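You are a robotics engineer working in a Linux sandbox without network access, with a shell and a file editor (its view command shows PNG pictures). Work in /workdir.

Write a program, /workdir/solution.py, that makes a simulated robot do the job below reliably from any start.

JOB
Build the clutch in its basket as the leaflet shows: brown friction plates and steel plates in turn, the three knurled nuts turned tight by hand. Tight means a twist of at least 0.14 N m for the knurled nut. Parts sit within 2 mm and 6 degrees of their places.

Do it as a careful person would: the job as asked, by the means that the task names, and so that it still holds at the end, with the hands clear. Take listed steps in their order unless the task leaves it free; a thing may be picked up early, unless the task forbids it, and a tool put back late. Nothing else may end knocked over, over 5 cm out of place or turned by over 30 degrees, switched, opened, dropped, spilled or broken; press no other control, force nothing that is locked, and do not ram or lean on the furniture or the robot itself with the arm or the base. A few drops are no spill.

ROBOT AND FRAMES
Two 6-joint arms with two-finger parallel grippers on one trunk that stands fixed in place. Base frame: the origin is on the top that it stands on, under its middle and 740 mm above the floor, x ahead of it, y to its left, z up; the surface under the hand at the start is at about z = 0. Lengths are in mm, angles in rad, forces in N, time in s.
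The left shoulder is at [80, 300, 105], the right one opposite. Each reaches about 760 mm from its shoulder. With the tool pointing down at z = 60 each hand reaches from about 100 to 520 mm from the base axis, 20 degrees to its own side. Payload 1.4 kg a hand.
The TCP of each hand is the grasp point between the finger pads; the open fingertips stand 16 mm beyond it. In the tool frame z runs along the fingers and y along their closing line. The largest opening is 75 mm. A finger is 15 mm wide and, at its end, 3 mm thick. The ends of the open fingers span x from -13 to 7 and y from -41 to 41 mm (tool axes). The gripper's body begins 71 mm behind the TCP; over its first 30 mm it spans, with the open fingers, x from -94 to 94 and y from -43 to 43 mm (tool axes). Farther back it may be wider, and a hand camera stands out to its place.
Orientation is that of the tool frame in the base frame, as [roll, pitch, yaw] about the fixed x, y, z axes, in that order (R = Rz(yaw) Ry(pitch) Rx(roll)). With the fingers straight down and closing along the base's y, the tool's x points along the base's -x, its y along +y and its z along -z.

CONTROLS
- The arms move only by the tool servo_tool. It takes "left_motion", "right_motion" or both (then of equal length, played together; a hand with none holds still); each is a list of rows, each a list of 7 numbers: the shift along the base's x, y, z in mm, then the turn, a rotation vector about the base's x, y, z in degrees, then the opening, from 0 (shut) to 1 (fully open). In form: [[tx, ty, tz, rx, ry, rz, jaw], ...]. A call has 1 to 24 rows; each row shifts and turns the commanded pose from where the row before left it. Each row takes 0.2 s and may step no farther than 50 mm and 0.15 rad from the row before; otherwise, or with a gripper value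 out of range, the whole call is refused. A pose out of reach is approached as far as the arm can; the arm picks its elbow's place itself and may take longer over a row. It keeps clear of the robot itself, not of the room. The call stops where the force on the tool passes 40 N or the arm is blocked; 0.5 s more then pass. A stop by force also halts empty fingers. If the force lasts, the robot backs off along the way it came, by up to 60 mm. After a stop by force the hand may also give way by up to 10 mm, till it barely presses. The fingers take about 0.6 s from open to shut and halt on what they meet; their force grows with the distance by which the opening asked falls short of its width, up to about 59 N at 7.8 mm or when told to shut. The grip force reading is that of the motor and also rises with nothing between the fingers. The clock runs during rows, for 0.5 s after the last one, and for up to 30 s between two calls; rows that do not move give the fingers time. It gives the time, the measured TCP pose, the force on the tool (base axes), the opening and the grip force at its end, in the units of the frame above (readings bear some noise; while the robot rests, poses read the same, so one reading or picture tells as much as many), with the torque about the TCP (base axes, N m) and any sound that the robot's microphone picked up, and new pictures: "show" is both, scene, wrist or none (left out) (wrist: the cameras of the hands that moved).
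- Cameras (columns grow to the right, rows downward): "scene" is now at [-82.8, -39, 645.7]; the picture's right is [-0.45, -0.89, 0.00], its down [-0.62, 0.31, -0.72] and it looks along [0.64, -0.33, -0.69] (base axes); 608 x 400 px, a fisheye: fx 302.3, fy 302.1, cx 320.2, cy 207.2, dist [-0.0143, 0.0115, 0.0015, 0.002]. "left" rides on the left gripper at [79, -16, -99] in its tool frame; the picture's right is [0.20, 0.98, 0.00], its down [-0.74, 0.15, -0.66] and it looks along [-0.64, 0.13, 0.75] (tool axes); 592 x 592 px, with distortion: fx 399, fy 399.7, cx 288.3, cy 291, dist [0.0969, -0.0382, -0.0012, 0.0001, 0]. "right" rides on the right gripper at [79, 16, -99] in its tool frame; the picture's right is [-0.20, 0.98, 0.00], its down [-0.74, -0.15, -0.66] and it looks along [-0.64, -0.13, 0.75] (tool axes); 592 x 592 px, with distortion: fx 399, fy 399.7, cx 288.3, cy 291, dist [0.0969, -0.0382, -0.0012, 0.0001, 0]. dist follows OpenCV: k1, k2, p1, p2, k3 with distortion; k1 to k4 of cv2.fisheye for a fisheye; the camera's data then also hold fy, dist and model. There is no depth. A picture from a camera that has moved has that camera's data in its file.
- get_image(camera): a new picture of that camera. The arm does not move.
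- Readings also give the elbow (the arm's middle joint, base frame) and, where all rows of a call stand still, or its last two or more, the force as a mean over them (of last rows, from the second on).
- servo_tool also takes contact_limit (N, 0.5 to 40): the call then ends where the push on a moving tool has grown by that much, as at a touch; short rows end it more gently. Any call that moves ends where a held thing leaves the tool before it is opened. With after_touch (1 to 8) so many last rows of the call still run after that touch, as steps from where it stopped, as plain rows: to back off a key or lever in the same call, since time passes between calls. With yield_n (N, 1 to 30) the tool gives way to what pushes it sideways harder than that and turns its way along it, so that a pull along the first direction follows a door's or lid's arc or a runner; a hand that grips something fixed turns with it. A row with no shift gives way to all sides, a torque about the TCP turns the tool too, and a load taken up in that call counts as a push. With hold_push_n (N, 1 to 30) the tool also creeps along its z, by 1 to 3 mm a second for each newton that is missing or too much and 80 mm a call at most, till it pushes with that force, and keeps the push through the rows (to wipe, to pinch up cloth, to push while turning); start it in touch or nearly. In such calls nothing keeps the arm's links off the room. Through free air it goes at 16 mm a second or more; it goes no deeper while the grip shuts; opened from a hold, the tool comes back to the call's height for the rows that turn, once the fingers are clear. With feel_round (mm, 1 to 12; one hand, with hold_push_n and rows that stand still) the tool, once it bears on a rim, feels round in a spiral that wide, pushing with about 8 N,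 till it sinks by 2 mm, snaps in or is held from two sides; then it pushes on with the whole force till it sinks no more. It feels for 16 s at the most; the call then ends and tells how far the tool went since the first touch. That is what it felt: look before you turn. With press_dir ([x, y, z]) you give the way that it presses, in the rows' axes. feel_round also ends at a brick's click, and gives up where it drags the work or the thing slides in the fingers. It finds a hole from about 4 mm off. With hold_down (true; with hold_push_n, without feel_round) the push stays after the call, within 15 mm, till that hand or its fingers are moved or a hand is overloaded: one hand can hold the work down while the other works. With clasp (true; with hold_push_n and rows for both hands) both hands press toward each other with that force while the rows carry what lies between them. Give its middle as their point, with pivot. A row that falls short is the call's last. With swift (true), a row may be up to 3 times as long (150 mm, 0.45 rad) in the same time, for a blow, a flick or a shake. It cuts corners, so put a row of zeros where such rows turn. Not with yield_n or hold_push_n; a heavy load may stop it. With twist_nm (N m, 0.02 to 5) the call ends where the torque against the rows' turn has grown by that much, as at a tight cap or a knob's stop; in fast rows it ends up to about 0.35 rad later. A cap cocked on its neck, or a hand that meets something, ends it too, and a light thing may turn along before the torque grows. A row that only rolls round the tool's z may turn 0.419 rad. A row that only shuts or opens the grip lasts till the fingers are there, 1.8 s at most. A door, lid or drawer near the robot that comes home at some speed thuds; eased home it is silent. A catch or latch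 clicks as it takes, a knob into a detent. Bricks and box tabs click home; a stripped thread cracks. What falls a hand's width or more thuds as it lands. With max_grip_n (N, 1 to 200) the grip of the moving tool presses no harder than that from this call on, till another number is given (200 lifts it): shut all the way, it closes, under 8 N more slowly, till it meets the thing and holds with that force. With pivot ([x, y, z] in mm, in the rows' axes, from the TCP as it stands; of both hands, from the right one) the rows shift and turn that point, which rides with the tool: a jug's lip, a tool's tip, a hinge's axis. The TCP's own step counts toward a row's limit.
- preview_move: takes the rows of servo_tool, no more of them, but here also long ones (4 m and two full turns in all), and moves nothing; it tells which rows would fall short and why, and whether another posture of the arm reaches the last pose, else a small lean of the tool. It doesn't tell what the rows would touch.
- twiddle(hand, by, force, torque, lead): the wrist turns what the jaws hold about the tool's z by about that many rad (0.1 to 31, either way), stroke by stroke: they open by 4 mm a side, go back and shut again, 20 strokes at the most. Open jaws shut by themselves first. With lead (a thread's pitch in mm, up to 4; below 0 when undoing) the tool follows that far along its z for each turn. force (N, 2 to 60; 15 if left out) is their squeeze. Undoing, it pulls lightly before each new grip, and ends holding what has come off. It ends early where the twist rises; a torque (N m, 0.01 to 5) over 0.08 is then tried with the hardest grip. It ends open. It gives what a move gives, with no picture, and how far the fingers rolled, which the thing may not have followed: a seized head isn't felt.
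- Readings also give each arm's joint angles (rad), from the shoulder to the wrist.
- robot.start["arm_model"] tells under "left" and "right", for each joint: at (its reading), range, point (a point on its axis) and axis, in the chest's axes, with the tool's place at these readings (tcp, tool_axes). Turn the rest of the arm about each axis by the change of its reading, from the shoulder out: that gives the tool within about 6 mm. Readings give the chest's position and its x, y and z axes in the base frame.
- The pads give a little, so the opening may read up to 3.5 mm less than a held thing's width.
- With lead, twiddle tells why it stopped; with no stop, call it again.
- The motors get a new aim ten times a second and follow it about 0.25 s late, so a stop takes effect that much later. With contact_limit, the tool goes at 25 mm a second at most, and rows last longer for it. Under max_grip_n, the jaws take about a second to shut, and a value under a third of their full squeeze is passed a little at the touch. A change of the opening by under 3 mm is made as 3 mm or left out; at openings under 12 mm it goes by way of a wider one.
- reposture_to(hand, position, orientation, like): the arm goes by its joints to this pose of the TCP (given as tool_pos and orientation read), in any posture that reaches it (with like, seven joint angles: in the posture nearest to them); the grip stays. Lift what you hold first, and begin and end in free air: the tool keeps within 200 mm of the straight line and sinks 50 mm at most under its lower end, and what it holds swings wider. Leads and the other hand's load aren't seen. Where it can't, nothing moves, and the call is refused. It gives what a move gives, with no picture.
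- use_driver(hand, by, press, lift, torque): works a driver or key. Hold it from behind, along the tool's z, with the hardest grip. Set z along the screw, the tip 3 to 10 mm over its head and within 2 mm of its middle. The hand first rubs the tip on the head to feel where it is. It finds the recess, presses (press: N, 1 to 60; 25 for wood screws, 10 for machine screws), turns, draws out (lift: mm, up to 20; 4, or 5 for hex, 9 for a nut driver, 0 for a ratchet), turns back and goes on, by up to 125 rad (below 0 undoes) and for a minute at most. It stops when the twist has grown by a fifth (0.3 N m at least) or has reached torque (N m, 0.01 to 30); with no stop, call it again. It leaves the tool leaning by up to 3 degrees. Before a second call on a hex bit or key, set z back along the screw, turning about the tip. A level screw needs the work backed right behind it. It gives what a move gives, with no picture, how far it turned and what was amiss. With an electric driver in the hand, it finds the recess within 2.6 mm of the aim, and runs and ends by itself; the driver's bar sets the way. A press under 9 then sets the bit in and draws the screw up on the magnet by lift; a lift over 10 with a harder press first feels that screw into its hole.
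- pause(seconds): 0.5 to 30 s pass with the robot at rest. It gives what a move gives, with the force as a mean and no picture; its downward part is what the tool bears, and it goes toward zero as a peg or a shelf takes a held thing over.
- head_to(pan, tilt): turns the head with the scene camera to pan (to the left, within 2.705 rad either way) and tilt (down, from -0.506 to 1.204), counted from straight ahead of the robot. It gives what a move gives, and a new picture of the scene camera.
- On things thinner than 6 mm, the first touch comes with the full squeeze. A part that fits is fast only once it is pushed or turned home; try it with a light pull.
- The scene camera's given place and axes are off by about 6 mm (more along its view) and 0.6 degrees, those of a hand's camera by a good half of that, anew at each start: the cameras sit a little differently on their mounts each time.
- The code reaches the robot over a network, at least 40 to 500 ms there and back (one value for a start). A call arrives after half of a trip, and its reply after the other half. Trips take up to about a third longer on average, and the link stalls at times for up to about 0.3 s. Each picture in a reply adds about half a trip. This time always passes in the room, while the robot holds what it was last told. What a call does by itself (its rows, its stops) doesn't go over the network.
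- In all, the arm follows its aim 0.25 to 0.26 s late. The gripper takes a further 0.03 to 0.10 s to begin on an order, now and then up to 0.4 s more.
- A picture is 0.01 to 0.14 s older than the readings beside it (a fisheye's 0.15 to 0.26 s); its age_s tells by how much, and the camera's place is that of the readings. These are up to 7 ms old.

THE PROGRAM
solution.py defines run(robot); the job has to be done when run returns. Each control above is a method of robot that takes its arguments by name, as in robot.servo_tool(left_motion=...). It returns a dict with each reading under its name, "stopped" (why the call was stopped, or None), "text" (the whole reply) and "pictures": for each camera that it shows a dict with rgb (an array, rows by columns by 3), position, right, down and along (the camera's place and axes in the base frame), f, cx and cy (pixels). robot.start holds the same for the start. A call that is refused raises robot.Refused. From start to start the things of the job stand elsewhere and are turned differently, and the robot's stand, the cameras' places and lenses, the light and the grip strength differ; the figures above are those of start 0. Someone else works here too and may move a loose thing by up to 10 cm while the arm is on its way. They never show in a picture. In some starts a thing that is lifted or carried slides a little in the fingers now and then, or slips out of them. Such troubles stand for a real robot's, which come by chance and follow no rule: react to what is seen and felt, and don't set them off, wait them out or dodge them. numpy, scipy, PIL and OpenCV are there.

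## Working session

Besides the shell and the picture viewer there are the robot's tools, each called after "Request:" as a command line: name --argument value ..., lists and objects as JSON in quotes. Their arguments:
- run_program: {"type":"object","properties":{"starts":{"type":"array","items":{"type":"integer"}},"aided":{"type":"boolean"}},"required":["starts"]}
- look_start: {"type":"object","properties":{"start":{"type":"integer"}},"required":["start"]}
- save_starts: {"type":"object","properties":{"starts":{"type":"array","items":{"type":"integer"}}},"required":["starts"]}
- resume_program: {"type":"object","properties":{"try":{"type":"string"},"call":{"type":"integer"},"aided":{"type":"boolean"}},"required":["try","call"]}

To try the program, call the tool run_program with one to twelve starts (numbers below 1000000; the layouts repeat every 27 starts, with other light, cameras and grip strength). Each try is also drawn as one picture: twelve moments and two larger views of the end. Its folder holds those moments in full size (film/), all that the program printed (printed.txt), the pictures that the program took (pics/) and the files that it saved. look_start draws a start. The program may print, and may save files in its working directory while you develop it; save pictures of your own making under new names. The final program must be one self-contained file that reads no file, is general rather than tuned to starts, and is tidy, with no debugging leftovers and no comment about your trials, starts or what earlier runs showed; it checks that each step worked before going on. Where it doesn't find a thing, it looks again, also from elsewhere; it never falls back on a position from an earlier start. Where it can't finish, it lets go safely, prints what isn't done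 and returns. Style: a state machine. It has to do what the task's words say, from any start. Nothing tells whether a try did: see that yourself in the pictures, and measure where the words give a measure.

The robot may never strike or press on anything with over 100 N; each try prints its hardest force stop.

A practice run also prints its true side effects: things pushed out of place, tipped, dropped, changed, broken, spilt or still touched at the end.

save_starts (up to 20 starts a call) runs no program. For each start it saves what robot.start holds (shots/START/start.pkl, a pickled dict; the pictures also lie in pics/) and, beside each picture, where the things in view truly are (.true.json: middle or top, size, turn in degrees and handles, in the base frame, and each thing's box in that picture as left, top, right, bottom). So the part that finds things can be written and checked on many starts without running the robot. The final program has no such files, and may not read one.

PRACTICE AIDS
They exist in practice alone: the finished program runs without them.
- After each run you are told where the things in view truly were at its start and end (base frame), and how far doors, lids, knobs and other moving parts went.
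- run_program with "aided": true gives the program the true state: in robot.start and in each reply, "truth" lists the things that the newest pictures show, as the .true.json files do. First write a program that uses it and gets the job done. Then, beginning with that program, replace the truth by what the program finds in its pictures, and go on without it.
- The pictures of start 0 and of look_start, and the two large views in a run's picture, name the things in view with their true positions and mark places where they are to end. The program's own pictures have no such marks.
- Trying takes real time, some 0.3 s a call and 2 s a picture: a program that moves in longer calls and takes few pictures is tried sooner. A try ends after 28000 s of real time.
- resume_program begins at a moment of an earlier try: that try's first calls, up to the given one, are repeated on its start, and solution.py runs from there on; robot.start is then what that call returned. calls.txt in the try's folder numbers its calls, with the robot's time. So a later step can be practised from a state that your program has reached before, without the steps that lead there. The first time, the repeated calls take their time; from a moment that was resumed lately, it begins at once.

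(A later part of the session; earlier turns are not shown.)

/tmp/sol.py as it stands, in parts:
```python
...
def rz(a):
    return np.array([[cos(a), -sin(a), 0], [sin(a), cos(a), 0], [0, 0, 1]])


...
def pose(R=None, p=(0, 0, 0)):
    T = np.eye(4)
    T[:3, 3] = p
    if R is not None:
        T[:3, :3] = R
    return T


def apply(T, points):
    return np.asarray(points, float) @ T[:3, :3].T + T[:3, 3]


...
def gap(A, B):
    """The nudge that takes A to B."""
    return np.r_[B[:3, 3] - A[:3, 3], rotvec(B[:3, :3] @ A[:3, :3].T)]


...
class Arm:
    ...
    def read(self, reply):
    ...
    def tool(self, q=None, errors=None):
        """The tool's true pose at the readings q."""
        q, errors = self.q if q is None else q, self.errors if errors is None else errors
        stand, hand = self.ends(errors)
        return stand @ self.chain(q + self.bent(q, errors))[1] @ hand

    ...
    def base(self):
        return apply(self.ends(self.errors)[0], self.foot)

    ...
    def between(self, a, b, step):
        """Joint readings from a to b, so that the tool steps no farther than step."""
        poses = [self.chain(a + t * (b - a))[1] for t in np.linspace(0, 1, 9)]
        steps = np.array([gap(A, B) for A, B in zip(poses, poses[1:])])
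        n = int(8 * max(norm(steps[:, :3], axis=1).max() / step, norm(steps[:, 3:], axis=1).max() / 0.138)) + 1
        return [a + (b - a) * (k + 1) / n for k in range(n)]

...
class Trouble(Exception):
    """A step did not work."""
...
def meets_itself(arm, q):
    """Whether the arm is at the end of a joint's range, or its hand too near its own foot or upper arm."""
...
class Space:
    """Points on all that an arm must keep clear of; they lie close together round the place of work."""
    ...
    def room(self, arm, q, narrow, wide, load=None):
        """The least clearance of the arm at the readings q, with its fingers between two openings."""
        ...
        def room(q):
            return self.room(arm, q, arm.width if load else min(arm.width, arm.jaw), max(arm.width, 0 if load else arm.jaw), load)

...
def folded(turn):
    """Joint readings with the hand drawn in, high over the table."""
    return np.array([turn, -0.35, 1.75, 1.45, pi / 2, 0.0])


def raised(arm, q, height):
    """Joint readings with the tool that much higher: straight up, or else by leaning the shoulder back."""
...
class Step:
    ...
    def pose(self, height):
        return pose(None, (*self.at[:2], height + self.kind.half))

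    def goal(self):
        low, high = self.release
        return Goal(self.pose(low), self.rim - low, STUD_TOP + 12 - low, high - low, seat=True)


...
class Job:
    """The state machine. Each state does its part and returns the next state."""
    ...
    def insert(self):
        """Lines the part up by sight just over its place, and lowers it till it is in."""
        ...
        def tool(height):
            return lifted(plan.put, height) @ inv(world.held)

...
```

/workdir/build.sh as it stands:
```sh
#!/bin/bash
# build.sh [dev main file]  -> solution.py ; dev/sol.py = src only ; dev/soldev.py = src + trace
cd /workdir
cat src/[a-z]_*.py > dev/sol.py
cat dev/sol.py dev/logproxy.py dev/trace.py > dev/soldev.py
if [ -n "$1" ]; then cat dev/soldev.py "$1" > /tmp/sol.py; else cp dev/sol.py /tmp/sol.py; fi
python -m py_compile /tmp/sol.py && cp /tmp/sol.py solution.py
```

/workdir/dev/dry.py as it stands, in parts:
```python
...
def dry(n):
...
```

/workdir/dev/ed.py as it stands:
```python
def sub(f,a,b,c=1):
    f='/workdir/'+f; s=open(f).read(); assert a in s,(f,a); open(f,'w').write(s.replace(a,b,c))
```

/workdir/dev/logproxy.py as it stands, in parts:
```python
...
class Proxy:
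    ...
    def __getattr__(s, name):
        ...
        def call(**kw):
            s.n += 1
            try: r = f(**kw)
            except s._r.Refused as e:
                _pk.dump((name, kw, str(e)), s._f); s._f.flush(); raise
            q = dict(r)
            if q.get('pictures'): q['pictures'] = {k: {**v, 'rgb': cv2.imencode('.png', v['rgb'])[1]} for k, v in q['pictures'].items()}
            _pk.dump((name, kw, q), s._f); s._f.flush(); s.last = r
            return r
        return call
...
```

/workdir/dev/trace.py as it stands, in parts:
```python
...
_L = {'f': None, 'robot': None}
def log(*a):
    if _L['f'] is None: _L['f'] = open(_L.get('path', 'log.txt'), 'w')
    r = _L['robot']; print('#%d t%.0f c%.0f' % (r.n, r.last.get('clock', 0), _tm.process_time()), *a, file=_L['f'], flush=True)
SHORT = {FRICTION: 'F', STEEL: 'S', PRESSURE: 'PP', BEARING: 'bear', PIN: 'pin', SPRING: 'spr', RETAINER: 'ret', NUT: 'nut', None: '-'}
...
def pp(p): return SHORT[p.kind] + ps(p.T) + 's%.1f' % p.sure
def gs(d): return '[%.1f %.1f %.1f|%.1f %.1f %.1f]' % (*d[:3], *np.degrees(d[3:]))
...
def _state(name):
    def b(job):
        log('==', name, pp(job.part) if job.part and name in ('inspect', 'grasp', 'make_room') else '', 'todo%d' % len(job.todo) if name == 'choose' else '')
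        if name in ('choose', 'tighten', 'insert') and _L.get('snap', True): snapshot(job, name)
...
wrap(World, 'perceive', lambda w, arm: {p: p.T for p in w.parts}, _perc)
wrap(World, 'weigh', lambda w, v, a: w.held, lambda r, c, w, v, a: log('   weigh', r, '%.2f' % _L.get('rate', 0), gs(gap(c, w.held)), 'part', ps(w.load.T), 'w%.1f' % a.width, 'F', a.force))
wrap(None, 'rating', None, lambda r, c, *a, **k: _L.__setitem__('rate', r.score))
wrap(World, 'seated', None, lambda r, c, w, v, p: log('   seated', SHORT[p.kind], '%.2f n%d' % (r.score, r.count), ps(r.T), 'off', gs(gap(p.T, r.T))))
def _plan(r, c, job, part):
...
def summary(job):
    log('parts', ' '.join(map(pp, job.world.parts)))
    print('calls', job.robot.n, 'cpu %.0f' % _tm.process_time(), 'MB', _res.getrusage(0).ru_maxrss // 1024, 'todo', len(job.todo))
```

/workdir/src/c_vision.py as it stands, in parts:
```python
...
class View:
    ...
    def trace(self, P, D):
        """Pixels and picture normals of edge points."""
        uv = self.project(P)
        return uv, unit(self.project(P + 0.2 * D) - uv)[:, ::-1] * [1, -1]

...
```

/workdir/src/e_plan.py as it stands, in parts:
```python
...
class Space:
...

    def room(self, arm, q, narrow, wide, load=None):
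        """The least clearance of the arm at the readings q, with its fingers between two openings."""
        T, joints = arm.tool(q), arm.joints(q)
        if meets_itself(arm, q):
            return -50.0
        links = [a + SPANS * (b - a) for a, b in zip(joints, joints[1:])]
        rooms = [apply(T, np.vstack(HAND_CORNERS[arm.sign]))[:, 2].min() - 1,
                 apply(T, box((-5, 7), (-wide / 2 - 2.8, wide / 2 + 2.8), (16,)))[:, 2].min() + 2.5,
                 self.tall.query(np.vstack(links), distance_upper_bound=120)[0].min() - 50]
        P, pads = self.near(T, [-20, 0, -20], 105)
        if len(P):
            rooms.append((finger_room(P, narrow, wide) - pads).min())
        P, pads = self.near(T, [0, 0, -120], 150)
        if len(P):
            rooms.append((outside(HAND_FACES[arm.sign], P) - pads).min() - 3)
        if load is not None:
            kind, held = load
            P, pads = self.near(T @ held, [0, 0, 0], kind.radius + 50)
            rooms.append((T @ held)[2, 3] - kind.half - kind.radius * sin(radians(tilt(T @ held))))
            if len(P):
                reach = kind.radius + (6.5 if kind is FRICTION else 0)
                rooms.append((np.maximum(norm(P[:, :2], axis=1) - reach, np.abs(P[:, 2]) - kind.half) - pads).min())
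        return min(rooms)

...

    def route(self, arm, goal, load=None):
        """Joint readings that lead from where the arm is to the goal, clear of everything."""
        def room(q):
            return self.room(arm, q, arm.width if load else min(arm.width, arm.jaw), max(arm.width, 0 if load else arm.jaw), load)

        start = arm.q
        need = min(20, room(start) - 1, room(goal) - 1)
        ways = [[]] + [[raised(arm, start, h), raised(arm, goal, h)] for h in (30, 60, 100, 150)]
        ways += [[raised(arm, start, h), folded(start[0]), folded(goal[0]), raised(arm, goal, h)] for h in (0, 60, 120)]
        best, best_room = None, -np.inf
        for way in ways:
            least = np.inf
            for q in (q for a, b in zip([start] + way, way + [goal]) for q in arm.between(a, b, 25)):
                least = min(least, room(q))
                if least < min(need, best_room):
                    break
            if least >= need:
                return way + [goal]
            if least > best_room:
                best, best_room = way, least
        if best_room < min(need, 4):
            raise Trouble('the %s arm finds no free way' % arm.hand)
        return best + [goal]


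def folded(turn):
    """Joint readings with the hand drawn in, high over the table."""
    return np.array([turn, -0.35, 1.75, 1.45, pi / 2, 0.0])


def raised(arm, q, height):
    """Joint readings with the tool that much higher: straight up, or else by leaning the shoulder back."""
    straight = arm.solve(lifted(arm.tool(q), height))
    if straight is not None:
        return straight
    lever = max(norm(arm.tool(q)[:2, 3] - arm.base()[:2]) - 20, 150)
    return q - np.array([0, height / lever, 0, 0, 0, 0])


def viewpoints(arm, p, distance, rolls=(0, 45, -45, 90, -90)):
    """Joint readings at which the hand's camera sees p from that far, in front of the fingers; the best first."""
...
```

```bash
cd /workdir && cat > /tmp/t4.py <<'E'
import sys; sys.path.insert(0,'/workdir/dev')
import dry; from dry import *
R=Space.route
def route(s,arm,goal,load=None):
    try: return R(s,arm,goal,load)
    except Trouble:
        f=lambda q:(round(s.room(arm,q,75,75,load),1),meets_itself(arm,q))
        print('start',arm.q,f(arm.q),'goal',goal,f(goal))
        for way in [[],[raised(arm,arm.q,60),raised(arm,goal,60)],[raised(arm,arm.q,60),folded(arm.q[0]),folded(goal[0]),raised(arm,goal,60)]]:
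            print([f(q)[0] for a,b in zip([arm.q]+way,way+[goal]) for q in arm.between(a,b,25)])
        print(arm.base(),arm.tool()[:3,3],arm.tool(goal)[:3,3])
        raise SystemExit
Space.route=route
dry.dry(int(sys.argv[1])) if hasattr(dry,'dry') else dry(int(sys.argv[1]))
E
python /tmp/t4.py 4 | sed 's/np.float64//g'
```

```text
4 todo 0 calls 364 pics 138 clock 569 cpu 36
```

```bash
cd /workdir && (for n in 0 2 4 6 8 10 12 14 16 18 20 22 24 26; do timeout 100 python /tmp/t4.py $n; done > /tmp/d1.txt 2>&1 &); for n in 1 3 5 7 9 11 13 15 17 19 21 23 25; do timeout 100 python /tmp/t4.py $n; done > /tmp/d2.txt 2>&1; sleep 15; cat /tmp/d1.txt /tmp/d2.txt | sed 's/np.float64//g' | uniq -c | cut -c1-330
```

```text
      1 0 todo 0 calls 387 pics 148 clock 595 cpu 34
      1 2 todo 0 calls 396 pics 149 clock 623 cpu 28
      1 4 todo 0 calls 364 pics 138 clock 569 cpu 34
      1 6 todo 0 calls 350 pics 134 clock 529 cpu 25
      1 start [0.82 0.5  1.11 1.32 1.56 1.  ] ((124.8), False) goal [ 2.18 -0.61  2.16  1.38  1.54  0.91] ((124.8), np.False_)
      1 [(130.4), (135.6), (140.3), (144.7), (148.6), (12.2), (0.7), (-12.7), (-25.4), (-25.8), (-26.4), (-19.8), (-19.5), (-27.0), (-26.3), (-24.2), (-22.8), (-22.6), (-17.6), (-11.9), (-3.0), (12.8), (31.2), (140.1), (135.4), (130.3), (124.8)]
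      1 [(143.0), (161.2), (179.2), (186.2), (192.7), (198.6), (203.9), (25.7), (5.3), (-6.7), (-14.7), (-13.2), (-6.7), (3.8), (-4.9), (-11.7), (-11.1), (-8.9), (-1.7), (3.9), (9.5), (20.5), (48.3), (201.5), (196.3), (190.7), -50.0, -50.0, -50.0, -50.0, -50.0, -50.0, (135.9), (124.8)]
      1 [(143.0), (161.2), (179.2), (185.6), (191.1), (195.6), (198.9), (201.3), (202.5), (202.6), (201.5), (199.4), (196.1), (196.1), (196.1), (196.1), (55.6), (15.5), (1.5), (6.0), (6.4), (3.0), (7.0), (40.2), (194.2), (190.7), (185.6), (179.4), -50.0, -50.0, -50.0, -50.0, (135.9), (124.8)]
      1 [-228.75 -199.1   105.  ] [ 31.25 134.72 145.95] [-339.02 -110.18  145.95]
      1 10 todo 0 calls 382 pics 143 clock 592 cpu 31
      1 12 todo 0 calls 351 pics 133 clock 557 cpu 30
      1 start [1.04 0.44 1.39 0.69 1.58 0.01] ((105.2), False) goal [ 1.68 -0.8   2.42  0.89  1.62 -0.71] ((54.8), np.False_)
      1 [(114.1), (121.9), (128.6), (134.2), (138.6), (69.7), (54.0), (35.8), (17.7), (6.9), (-0.5), (-9.6), (-7.8), (1.7), (8.2), (15.1), (39.7), (54.8)]
      1 [(125.3), (145.4), (165.2), (173.4), (180.7), (187.0), (192.2), (196.3), (69.7), (54.1), (35.8), (18.8), (7.1), (-1.3), (-9.5), (-9.9), (0.1), (7.4), (14.4), (22.1), (55.0), (52.5), (50.7), (54.8)]
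      1 [(125.3), (145.4), (165.2), (172.7), (179.4), (185.3), (190.3), (194.5), (197.7), (200.1), (201.7), (202.3), (202.0), (200.9), (198.9), (196.1), (196.1), (196.1), (17.1), (2.5), (5.8), (9.9), (17.3), (22.7), (46.1), (48.3), (55.0), (52.5), (50.7), (54.8)]
      1 [-308.24  200.97  105.  ] [165.68 324.88 119.71] [-159.26  327.78  123.29]
      1 start [ 1.71 -0.77  2.4   0.89  1.65 -0.68] ((45.1), np.False_) goal [0.98 0.39 1.57 1.18 1.57 1.23] ((38.0), False)
      1 [(22.5), (18.7), (13.3), (5.0), (0.6), (-2.6), (5.0), (12.4), (17.3), (19.2), (22.1), (30.8), (29.2), (13.4), (-0.6), (5.6), (16.8), (52.9), (45.5), (38.0)]
      1 [(40.9), (42.8), (45.4), (22.2), (18.4), (12.4), (4.0), (-1.6), (-5.0), (4.4), (10.8), (15.7), (20.2), (20.4), (30.6), (29.0), (12.3), (0.0), (7.3), (15.6), (130.6), (124.3), (117.5), (97.5), (57.9), (38.0)]
      1 [(40.9), (42.8), (45.4), (38.4), (19.4), (17.1), (13.6), (8.2), (6.4), (2.3), (8.1), (41.2), (196.1), (196.1), (196.1), (192.7), (188.4), (183.4), (177.3), (170.3), (162.2), (152.9), (142.4), (130.6), (117.5), (97.5), (57.9), (38.0)]
      1 [-317.  202.  105.] [-166.22  333.56  127.89] [ 24.26 308.71  71.  ]
      1 18 todo 0 calls 365 pics 137 clock 559 cpu 28
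      1 20 todo 0 calls 395 pics 151 clock 618 cpu 30
      1 start [ 1.43 -0.45  2.16  1.44  1.57 -0.73] ((115.3), np.False_) goal [1.4  0.41 1.36 1.17 1.55 1.66] ((25.8), False)
      1 [(119.0), (66.8), (29.3), (13.5), (11.5), (11.2), (10.1), (6.2), (-0.9), (-7.3), (-7.8), (-29.5), (-26.8), (-30.1), (-10.0), (14.5), (19.5), (25.8)]
      1 [(124.6), (133.5), -50.0, (153.2), (163.8), (173.8), (183.0), (191.3), (31.2), (19.6), (12.8), (7.9), (-3.7), (-8.6), (-13.4), (-28.5), (-29.3), (-20.7), (6.6), (18.3), (25.8), (25.8), (26.0), (25.8)]
      1 [(124.6), (133.5), -50.0, (153.9), (164.8), (174.7), (183.3), (190.4), (15.1), (22.2), (17.6), (14.9), (8.9), (0.7), (-5.6), (-4.9), (-25.0), (-26.7), (-28.4), (-12.4), (12.4), (19.4), (25.8), (25.8), (26.0), (25.8)]
      1 [-224.76 -111.3   105.  ] [-179.64    5.99  128.82] [-202.35  320.33  125.12]
      1 start [-0.18  0.6   0.97  1.15  1.57 -0.  ] ((131.2), False) goal [ 1.88 -0.61  2.17  1.16  1.57 -0.01] ((52.0), np.False_)
      1 [(135.6), (139.9), (143.9), (147.7), (151.3), (154.7), (157.8), (160.8), (163.5), (166.0), (168.2), (170.3), (172.0), (173.6), (174.9), (176.0), (176.8), (177.4), (177.8), (177.9), (177.8), (177.4), (176.8), (176.0), (174.9), (87.9), (74.6), (60.9), (39.9), (18.2), (5.7), (0.0), (-6.9), (-3.9), (-1.5), (5.6), (12.0), (16
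      1 [(151.2), (171.1), (190.8), (193.9), (196.9), (199.7), (202.3), (204.8), (207.2), (209.3), (211.3), (213.2), (214.9), (216.4), (217.7), (218.9), (219.9), (220.8), (221.5), (222.0), (222.3), (222.5), (222.5), (222.3), (222.0), (221.5), (220.8), (220.0), (79.0), (65.0), (50.8), (23.6), (10.4), (-1.1), (-4.5), (-5.1), (-1.5
      1 [(151.2), (171.1), (190.8), (197.1), (202.4), (206.7), (209.9), (212.0), (213.0), (212.9), (211.7), (209.4), (206.1), (201.6), (196.1), (196.1), (196.1), (196.1), (196.1), (196.1), (196.1), (196.1), (196.1), (196.1), (196.1), (196.1), (36.1), (7.4), (3.9), (6.5), (4.9), (52.3), (49.3), (47.0), (52.0)]
      1 [-309.55  194.8   105.  ] [ -43.68 -194.33  146.17] [-230.82  346.68  146.17]
      1 1 todo 0 calls 380 pics 142 clock 615 cpu 30
      1 start [ 1.17  0.86  0.82  0.83  1.6  -1.71] ((86.3), False) goal [ 2.12 -0.61  2.17  1.38  1.54  0.89] ((123.5), np.False_)
      1 [(93.0), (99.5), (65.1), (56.3), (32.5), (19.6), (14.4), (11.6), (12.0), (3.5), (-6.5), (-14.6), (-25.2), (-34.3), (-44.2), (-51.8), (-49.0), (-45.1), (-49.9), (-53.2), (-44.3), (-32.6), (-19.6), (-5.7), (8.7), (23.4), (139.3), (134.4), (129.1), (123.5)]
      1 [(105.5), (124.6), (143.8), (153.8), (163.4), (66.6), (58.6), (50.3), (42.7), (34.2), (25.9), (17.2), (8.8), (-3.6), (-15.8), (-28.4), (-37.0), (-46.4), (-49.5), (-50.2), (-42.3), (-30.9), (-21.6), (-12.7), (2.8), (10.3), (23.4), (58.8), (205.4), (197.7), (189.6), -50.0, -50.0, -50.0, -50.0, -50.0, (134.3), (123.5)]
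      1 [(105.5), (124.6), (143.8), (150.5), (156.9), (162.4), (167.7), (172.7), (177.4), (181.8), (185.8), (189.4), (192.5), (195.2), (197.5), (199.1), (200.2), (200.7), (200.6), (199.8), (198.3), (196.1), (196.1), (20.6), (4.1), (5.0), (6.5), (4.8), (2.6), (20.2), (194.1), (190.3), (185.1), (178.6), -50.0, -50.0, -50.0, -50.0,
      1 [-236.57 -202.27  105.  ] [ 48.86 344.74 120.61] [-340.25 -108.13  144.59]
      1 start [1.35 0.31 1.55 0.65 1.58 0.02] ((34.1), False) goal [ 1.76 -0.65  2.19  1.19  1.6   0.06] ((76.7), np.False_)
      1 [(26.5), (19.0), (11.7), (4.2), (-3.2), (-10.6), (-17.8), (-25.0), (-30.5), (-28.8), (-20.5), (-8.7), (8.8), (23.2), (76.7)]
      1 [(34.9), (34.9), (34.1), (26.5), (19.0), (11.7), (4.2), (-3.3), (-10.7), (-17.9), (-25.0), (-30.6), (-28.9), (-20.7), (-9.1), (7.8), (22.8), (77.0), (74.1), (71.8), (76.7)]
      1 [(34.9), (34.9), (34.1), (34.3), (34.9), (35.3), (35.7), (36.0), (25.5), (17.8), (18.8), (19.9), (22.4), (32.7), (39.4), (11.9), (1.2), (5.3), (6.5), (19.8), (77.0), (74.1), (71.8), (76.7)]
      1 [107.27 625.7  105.  ] [-136.29  236.72  123.33] [-23.46 533.76 145.49]
      1 start [-0.06  0.9   0.67  0.95  1.59 -1.55] ((101.1), False) goal [ 1.92 -0.75  2.39  0.87  1.55  0.75] ((46.9), np.False_)
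      1 [(106.1), (111.0), (115.7), (120.3), (124.7), (129.0), (133.2), (137.2), (141.1), (144.7), (148.3), (151.6), (154.8), (157.8), (160.6), (163.3), (165.8), (168.1), (170.1), (172.1), (173.8), (175.3), (176.6), (177.7), (178.6), (179.3), (179.8), (180.1), (180.2), (180.1), (88.9), (75.5), (64.4), (51.2), (21.2), (12.1), (4.
      1 [(120.2), (139.4), (158.5), (162.4), (166.2), (169.8), (173.4), (176.9), (180.3), (183.5), (186.7), (189.7), (192.7), (195.5), (198.1), (200.7), (203.1), (205.5), (207.6), (209.7), (211.6), (213.4), (215.0), (216.5), (217.9), (219.1), (220.2), (221.1), (221.8), (222.4), (222.9), (223.2), (223.3), (79.6), (67.6), (56.1), 
      1 [(120.2), (139.4), (158.5), (165.0), (171.2), (177.1), (182.5), (187.6), (192.2), (196.3), (199.8), (202.7), (205.0), (206.7), (207.6), (207.7), (207.1), (205.6), (203.3), (200.2), (196.1), (196.1), (196.1), (196.1), (196.1), (196.1), (196.1), (196.1), (196.1), (196.1), (196.1), (25.1), (3.9), (5.3), (6.5), (3.4), (8.1),
      1 [-311.31  197.67  105.  ] [  60.92 -290.1   135.22] [-256.12  396.92  129.33]
      1 9 todo 0 calls 352 pics 133 clock 553 cpu 27
      1 11 todo 0 calls 365 pics 137 clock 566 cpu 32
      1 13 todo 0 calls 385 pics 146 clock 605 cpu 30
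     12 Trouble: there is no way to take the knurled nut
      1 Not done: 1 x knurled nut
      1 15 todo 1 calls 389 pics 145 clock 615 cpu 37
      1 start [ 2.22 -0.29  2.01  1.42  1.57  0.95] ((126.5), np.False_) goal [-0.81  0.55  1.3   0.66  1.55  1.01] ((31.3), False)
      1 [(63.6), (42.6), (31.2), (19.2), (7.5), (-4.7), (-16.9), (-25.7), (-30.5), (-32.8), (-29.2), (-27.4), (-25.0), (-23.1), (-19.9), (-16.5), (-9.8), (-7.0), (-11.8), (-16.9), (-18.5), (-14.0), (-6.9), (2.4), (12.5), (55.9), (44.9), (33.3), (22.1), (17.1), (13.3), (10.0), (18.1), (14.0), (10.4), (24.4), (37.2), (57.6), (107.
      1 [(141.1), (155.1), (168.3), (170.6), (172.9), (175.2), (177.3), (179.4), (181.4), (47.1), (10.9), (7.0), (2.7), (0.3), (-1.5), (-2.8), (-3.6), (-5.4), (-5.8), (-1.7), (4.2), (8.8), (17.1), (10.8), (6.2), (3.3), (5.5), (5.9), (14.3), (203.2), (203.3), (203.2), (203.1), (202.8), (202.5), (202.0), (201.5), (200.9), (200.2),
      1 [(141.1), (155.1), (168.3), (172.4), (176.6), (180.8), (184.9), (188.9), (192.7), (57.9), (11.5), (1.7), (6.2), (6.2), (1.6), (15.0), (196.1), (196.1), (196.1), (196.1), (196.1), (196.1), (196.1), (196.1), (196.1), (196.1), (196.1), (196.1), (196.1), (196.1), (196.1), (196.1), (196.1), (197.9), (198.8), (198.8), (198.0),
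      1 [-229.95 -199.71  105.  ] [-361.84  -85.19  140.  ] [ 164.35 -558.76  112.2 ]
     12 Trouble: there is no way to take the pressure plate
      1 Not done: 1 x pressure plate, 1 x release bearing, 1 x lifter pin, 3 x spring, 3 x spring retainer, 3 x knurled nut
      1 19 todo 12 calls 193 pics 77 clock 317 cpu 33
      1 start [ 0.16  0.41  1.36  0.95  1.6  -0.99] ((100.2), False) goal [ 1.97 -0.57  2.17  1.33  1.61 -0.87] ((62.1), np.False_)
      1 [(104.2), (107.9), (111.4), (114.8), (117.9), (120.8), (123.5), (126.0), (128.3), (130.3), (132.1), (133.8), (135.2), (136.3), (137.3), (138.0), (138.6), (138.9), (138.9), (138.8), (30.3), (20.7), (17.1), (13.0), (10.4), (5.2), (1.3), (-1.0), (3.8), (12.0), (25.0), (42.3), (62.1)]
      1 [(120.6), (140.6), (160.2), (167.1), (173.5), (179.5), (185.2), (190.4), (195.2), (199.6), (203.5), (207.0), (210.1), (212.8), (215.0), (216.7), (218.1), (219.0), (219.4), (219.5), (219.1), (218.3), (217.1), (215.5), (213.4), (211.0), (208.2), (205.0), (201.5), (197.5), (193.3), (188.6), (183.7), (178.4), (172.8), -50.0,
      1 [(120.6), (140.6), (160.2), (168.5), (175.9), (182.4), (187.9), (192.5), (196.1), (198.7), (200.3), (200.8), (200.3), (198.7), (196.1), (196.1), (196.1), (196.1), (196.1), (196.1), (196.1), (196.1), (196.1), (53.1), (12.2), (2.5), (6.4), (5.9), (1.8), (10.4), (188.9), (183.5), (177.0), (169.9), -50.0, -50.0, (142.9), (13
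      1 [-229.   396.9  105. ] [224.35 368.99 127.94] [-248.76  246.14  139.18]
      1 start [ 1.1   0.51  1.02  1.41  1.58 -0.73] ((48.2), False) goal [1.35 0.13 1.78 0.61 1.55 1.55] ((25.7), False)
      1 [(45.5), (42.6), (39.6), (36.4), (33.2), (31.6), (42.9), (16.1), (14.0), (10.1), (3.4), (7.3), (12.6), (18.5), (23.5), (25.7)]
      1 [(163.1), (181.4), (199.5), (197.0), (195.0), (193.6), (192.8), (192.6), (188.7), (34.7), (13.5), (6.9), (3.6), (-0.5), (0.2), (7.4), (15.2), (20.9), (25.2), (29.5), (27.1), (25.7)]
      1 [(163.1), (181.4), (199.5), (204.9), (208.9), (211.5), (212.6), (212.3), (210.5), (207.2), (202.4), (196.1), (196.1), (39.3), (32.6), (24.1), (16.2), (6.2), (5.4), (-5.0), (-24.9), (-28.9), (-29.2), (-10.5), (8.8), (25.2), (29.5), (27.1), (25.7)]
      1 [-228.42  395.18  105.  ] [-17.43  44.18 164.72] [-179.96  -49.22  148.03]
      1 start [ 1.95 -0.57  2.16  1.34  1.6  -0.91] ((62.6), np.False_) goal [0.97 1.01 0.52 0.98 1.55 1.71] ((89.2), False)
      1 [(34.0), (13.8), (-0.7), (-9.8), (-19.3), (-26.1), (-35.9), (-43.9), (-48.4), (-46.4), (-36.7), (-30.0), (-24.4), (-16.4), (-23.6), (-27.7), (-24.2), (-9.2), (2.8), (20.8), (51.3), (37.9), (35.9), (21.7), (13.4), (15.2), (115.0), (109.0), (102.9), (88.5), (89.2)]
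      1 [(133.1), (145.2), -50.0, -50.0, -50.0, (185.7), (194.8), (66.9), (53.8), (22.4), (14.4), (7.3), (-6.4), (-15.2), (-24.3), (-23.9), (-17.8), (-15.7), (-14.8), (-10.1), (-17.1), (-26.3), (-24.6), (-16.0), (0.6), (17.8), (39.3), (220.0), (213.7), (47.9), (199.9), (192.3), (184.2), (175.8), (166.8), (156.9), (146.7), (127.6
      1 [(133.1), (145.2), -50.0, -50.0, (171.4), (178.2), (184.4), (189.5), (11.0), (2.1), (6.2), (6.4), (2.6), (9.9), (42.9), (196.1), (196.1), (196.1), (200.5), (204.0), (206.6), (208.3), (209.3), (209.4), (208.8), (207.4), (205.4), (202.7), (199.4), (195.5), (191.0), (186.1), (180.6), (174.8), (168.6), (162.0), (154.5), (146
      1 [-223.42  397.9   105.  ] [-242.01  246.69  141.7 ] [  89.87 -153.41  123.47]
```

```bash
cd /workdir && python - <<'E'
import sys; sys.path.insert(0,'dev')
from ed import sub
s=open('src/e_plan.py').read()
a=s.index("    def route(self, arm, goal, load=None):");b=s.index("def raised(arm, q, height):")
s=s[:a]+'''    def route(self, arm, goal, load=None):
        """Joint readings that lead from where the arm is to the goal, clear of everything."""
        def room(q):
            return self.clearance(arm, q, *sorted((arm.width, arm.width if load else arm.jaw)), load)

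        def free(a, b):
            """Near its ends a route may be as cramped as they are."""
            for q in arm.between(a, b, 20):
                need = min([margin] + [spare - 1.5 + 0.12 * apart(q, end) for end, spare in ends])
                if room(q) < need or (meets_itself(arm, q) and min(apart(q, start), apart(q, goal)) > 50):
                    return False
            return True

        start = arm.q
        ends = [(start, room(start)), (goal, room(goal))]
        ways = [[]] + [[raised(arm, start, h), raised(arm, goal, h)] for h in (30, 60, 100, 150)]
        ways += [[raised(arm, start, h), folded(start[0]), folded(goal[0]), raised(arm, goal, k)]
                 for h, k in product((60, 0), repeat=2)]
        for margin in (22, 9):
            for way in ways:
                if all(free(a, b) for a, b in zip([start] + way, way + [goal])):
                    return way + [goal]
            way = explore(start, goal, free)
            if way:
                return way
        raise Trouble('the %s arm finds no free way' % arm.hand)


def apart(a, b):
    """About how many millimetres lie between two postures."""
    return norm((a - b) * [400, 400, 300, 200, 200, 80], axis=-1)


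def explore(start, goal, free):
    """Grows trees of free moves from both ends till they meet; gives the postures after the start, or None."""
    rng, trees = np.random.default_rng(1), ([[start]], [[goal]])
    for k in range(700):
        turn = rng.uniform(min(start[0], goal[0]) - 0.5, max(start[0], goal[0]) + 0.5)
        aim = folded(turn) + rng.normal(size=6) * [0, 0.45, 0.45, 0.25, 0.15, 0.9] + rng.uniform() * np.array([0, 0.7, -0.4, -0.3, 0, 0])
        tree, other = trees[k % 2], trees[1 - k % 2]
        way = min(tree, key=lambda w: apart(w[-1], aim))
        q = way[-1] + (aim - way[-1]) * min(1, rng.uniform(40, 200) / apart(aim, way[-1]))
        if not free(way[-1], q):
            continue
        tree.append(way + [q])
        back = min(other, key=lambda w: apart(w[-1], q))
        if free(q, back[-1]):
            way, short = (tree[-1] + back[::-1])[::-1 if k % 2 else 1], []
            while len(way) > 1:
                way = way[next((n for n in range(len(way) - 1, 1, -1) if free(way[0], way[n])), 1):]
                short.append(way[0])
            return short
    return None


def folded(turn):
    """Joint readings with the hand drawn in, high over the table."""
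    return np.array([turn, -0.55, 1.85, 1.42, pi / 2, 0.0])


'''+s[b:]
open('src/e_plan.py','w').write(s)
sub('src/e_plan.py','''    def room(self, arm, q, narrow, wide, load=None):
        """The least clearance of the arm at the readings q, with its fingers between two openings."""
        T, joints = arm.tool(q), arm.joints(q)
        if meets_itself(arm, q):
            return -50.0
''','''    def room(self, arm, q, narrow, wide):
        return -50.0 if meets_itself(arm, q) else self.clearance(arm, q, narrow, wide)

    def clearance(self, arm, q, narrow, wide, load=None):
        """How near the arm comes to anything at the readings q, with its fingers between two openings."""
        T, joints = arm.tool(q), arm.joints(q)
''')
sub('src/e_plan.py','''            if len(P):
                reach = kind.radius''','''            rooms.append(norm((T @ held)[:3, 3] - arm.base()) - kind.radius - 55)
            if len(P):
                reach = kind.radius''')
E
./build.sh; cat > /tmp/t4.py <<'E'
import sys; sys.path.insert(0,'/workdir/dev')
from dry import *
X=S.explore
def ex(*a):
    t=time.process_time();r=X(*a);print(' rrt',r and len(r),'%.1fs'%(time.process_time()-t),end='');return r
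S.explore=ex
dry(int(sys.argv[1]))
E
(for n in 8 14 16 22 24 26; do timeout 150 python /tmp/t4.py $n; done > /tmp/d1.txt 2>&1 &); for n in 3 5 7 17 21 23 25; do timeout 150 python /tmp/t4.py $n; done > /tmp/d2.txt 2>&1; sleep 5; cat /tmp/d1.txt /tmp/d2.txt | uniq -c | cut -c1-330
```

```text
      1  rrt 2 0.0s rrt 2 0.0s rrt 3 0.1s rrt 2 0.0s rrt 3 0.1s rrt 2 0.1s rrt 2 0.0s rrt 4 0.5s rrt 2 0.1s rrt 3 0.1s rrt 3 0.1s rrt 3 0.2s rrt 3 0.3s rrt 3 0.1sNo steel plate is to be found
      1 Not done: 1 x steel plate, 1 x friction plate, 1 x pressure plate, 1 x release bearing, 1 x lifter pin, 3 x spring, 3 x spring retainer, 3 x knurled nut
      1 8 todo 14 calls 768 pics 344 clock 1537 cpu 47
      1  rrt 3 0.1s rrt 4 0.1s rrt 3 0.2s rrt 4 0.1s rrt 3 1.0s rrt 5 0.4s rrt 3 0.1sNo release bearing is to be found
      1 Not done: 1 x release bearing, 1 x lifter pin, 3 x spring, 3 x spring retainer, 3 x knurled nut
      1 14 todo 11 calls 652 pics 282 clock 1356 cpu 50
      1 16 todo 0 calls 412 pics 153 clock 651 cpu 37
      1  rrt 3 0.6s rrt 2 0.2s rrt 3 0.2s rrt 3 0.2s rrt 3 0.1s rrt 3 0.1s rrt 3 0.2s rrt 2 0.1s rrt 2 0.0s rrt 2 0.2sNo release bearing is to be found
      1 Not done: 1 x release bearing, 1 x lifter pin, 3 x spring, 3 x spring retainer, 3 x knurled nut
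      1 22 todo 11 calls 679 pics 299 clock 1403 cpu 47
      1  rrt 2 0.0s rrt 3 0.1s rrt 5 1.6s rrt 4 0.4s rrt 3 0.2s rrt 4 0.2s rrt 3 0.3s rrt 5 0.2s rrt 2 0.1s rrt 2 0.0s rrt 4 0.7sNo release bearing is to be found
      1 Not done: 1 x release bearing, 1 x lifter pin, 3 x spring, 3 x spring retainer, 3 x knurled nut
      1 24 todo 11 calls 660 pics 288 clock 1392 cpu 52
      1 26 todo 0 calls 355 pics 134 clock 546 cpu 31
      1  rrt 2 0.0s rrt 3 0.0s rrt 3 0.3s rrt 4 0.3s rrt 5 0.2s rrt 3 0.1s rrt 2 0.2sNo steel plate is to be found
      1 Not done: 1 x steel plate, 1 x friction plate, 1 x pressure plate, 1 x release bearing, 1 x lifter pin, 3 x spring, 3 x spring retainer, 3 x knurled nut
      1 3 todo 14 calls 674 pics 305 clock 1383 cpu 42
      1  rrt 2 0.1s rrt 2 0.0s rrt 5 1.1s rrt 4 1.1s rrt 4 0.1s rrt 6 1.3s rrt 4 1.4s rrt 4 0.9s rrt 6 0.4s rrt 2 0.0s rrt 3 0.1s rrt 5 0.4s rrt 4 0.8sNo release bearing is to be found
      1 Not done: 1 x release bearing, 1 x lifter pin, 3 x spring, 3 x spring retainer, 3 x knurled nut
      1 5 todo 11 calls 652 pics 279 clock 1360 cpu 57
      1  rrt 2 0.0s rrt 2 0.0s rrt 3 0.0s rrt 2 0.0s rrt 2 0.0s rrt 2 0.0s7 todo 0 calls 536 pics 213 clock 919 cpu 40
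      1  rrt 2 0.0s rrt 2 0.0s rrt 2 0.0s rrt 2 0.1s rrt 2 0.1s rrt 3 0.2s rrt 2 0.0s rrt 3 0.2s rrt 3 0.3sNo steel plate is to be found
      1 Not done: 1 x steel plate, 1 x friction plate, 1 x pressure plate, 1 x release bearing, 1 x lifter pin, 3 x spring, 3 x spring retainer, 3 x knurled nut
      1 17 todo 14 calls 726 pics 331 clock 1420 cpu 40
      1  rrt 2 0.0s rrt 2 0.0s rrt 4 0.3s rrt 3 0.2s rrt 2 0.1s rrt 3 0.1s rrt 2 0.3s rrt 4 0.1s rrt 3 0.1sNo release bearing is to be found
      1 Not done: 1 x release bearing, 1 x lifter pin, 3 x spring, 3 x spring retainer, 3 x knurled nut
      1 21 todo 11 calls 668 pics 289 clock 1423 cpu 43
      1  rrt 2 0.0s rrt 2 0.3s rrt 3 0.1s rrt 3 0.0s rrt 3 0.1s23 todo 0 calls 389 pics 147 clock 634 cpu 34
      1  rrt 2 0.0s rrt 2 0.0s rrt 3 0.0s rrt 2 0.0s rrt 2 0.8s rrt 4 0.3s rrt 3 0.1s rrt 2 0.0s rrt 2 0.1s rrt 3 0.0s rrt 3 0.0s rrt 2 0.1s rrt 2 0.0s rrt 2 0.3s rrt 5 0.3s rrt 2 0.0sNo pressure plate is to be found
      1 Not done: 1 x pressure plate, 1 x release bearing, 1 x lifter pin, 3 x spring, 3 x spring retainer, 3 x knurled nut
      1 25 todo 12 calls 687 pics 301 clock 1464 cpu 48
```

```bash
cd /workdir && cat >> dev/trace.py <<'E'
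_SH = {'friction plate': 'F', 'steel clutch plate': 'S', 'clutch spring': 'spr', 'release bearing': 'bear', 'lifter pin': 'pin', 'knurled nut': 'nut', 'pressure plate': 'PP', 'spring retainer': 'ret'}
def startno(): return int(_os.getcwd().split('start')[-1].split('_')[0].split('/')[0])
def true_of(part):
    t = _L['robot'].last.get('truth')
    if not t: return ''
    t = t['things'] if isinstance(t, dict) else t
    b = next((x for x in t if 'basket' in x['name']), None)
    if b: _L['K'] = inv(pose(rz(radians(b['yaw'] + 90)), (*b['centre'][:2], 0)))
    if 'K' not in _L: return ''
    c = [(apply(_L['K'], x['centre']), x) for x in t if _SH.get(x['name']) == SHORT[part.kind]]
    if not c: return 'TRUE none'
    p, x = min(c, key=lambda c: norm(c[0] - part.p))
    return 'TRUE(%.1f,%.1f,%.1f t%s y%.0f z%s)' % (*p, x['tilt'], x['yaw'] + np.degrees(np.arctan2(_L['K'][1, 0], _L['K'][0, 0])), x['foot_top_z'])
def text(r): return ' '.join(str(r['text']).split())[:420]
def guarded(job, state=None, limit=3000):
    choose = job.choose
    def timed():
        return choose() if job.robot.last['clock'] < limit else job.finish
    job.choose = timed
    if state: job.prepare = getattr(job, state)
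    try: job.run()
    except Exception: log(_tb.format_exc()); print(_tb.format_exc()[-400:])
    summary(job)
E
python - <<'E'
import sys; sys.path.insert(0,'dev')
from ed import sub
sub('dev/trace.py',"'w%.1f' % a.width, 'F', a.force))","'w%.1f' % a.width, 'F', a.force, true_of(w.load)))")
sub('dev/trace.py',"'off', gs(gap(p.T, r.T))))","'off', gs(gap(p.T, r.T)), true_of(p)))")
sub('dev/trace.py',"pp(job.part) if job.part and name","pp(job.part) + true_of(job.part) if job.part and name")
sub('dev/logproxy.py',"s._f.flush(); s.last = r","s._f.flush(); s.last = r\n            if name not in ('servo_tool', 'head_to'): log('   CALL', name, kw, text(r))")
E
cat > dev/m_try.py <<'E'
def run(robot):
    n = startno(); robot = _L['robot'] = Proxy(robot); job = Job(robot); log('start', n)
    S = job.todo
    job.todo = {6: S[:4], 10: [S[k] for k in (7, 8, 9)], 11: [S[k] for k in (7, 10, 13, 16)], 13: [S[k] for k in (7, 11, 14, 17)], 18: [S[k] for k in (1, 0, 3)]}[n % 27]
    guarded(job, limit=420)
E
./build.sh dev/m_try.py
```

```text
(no output)
```

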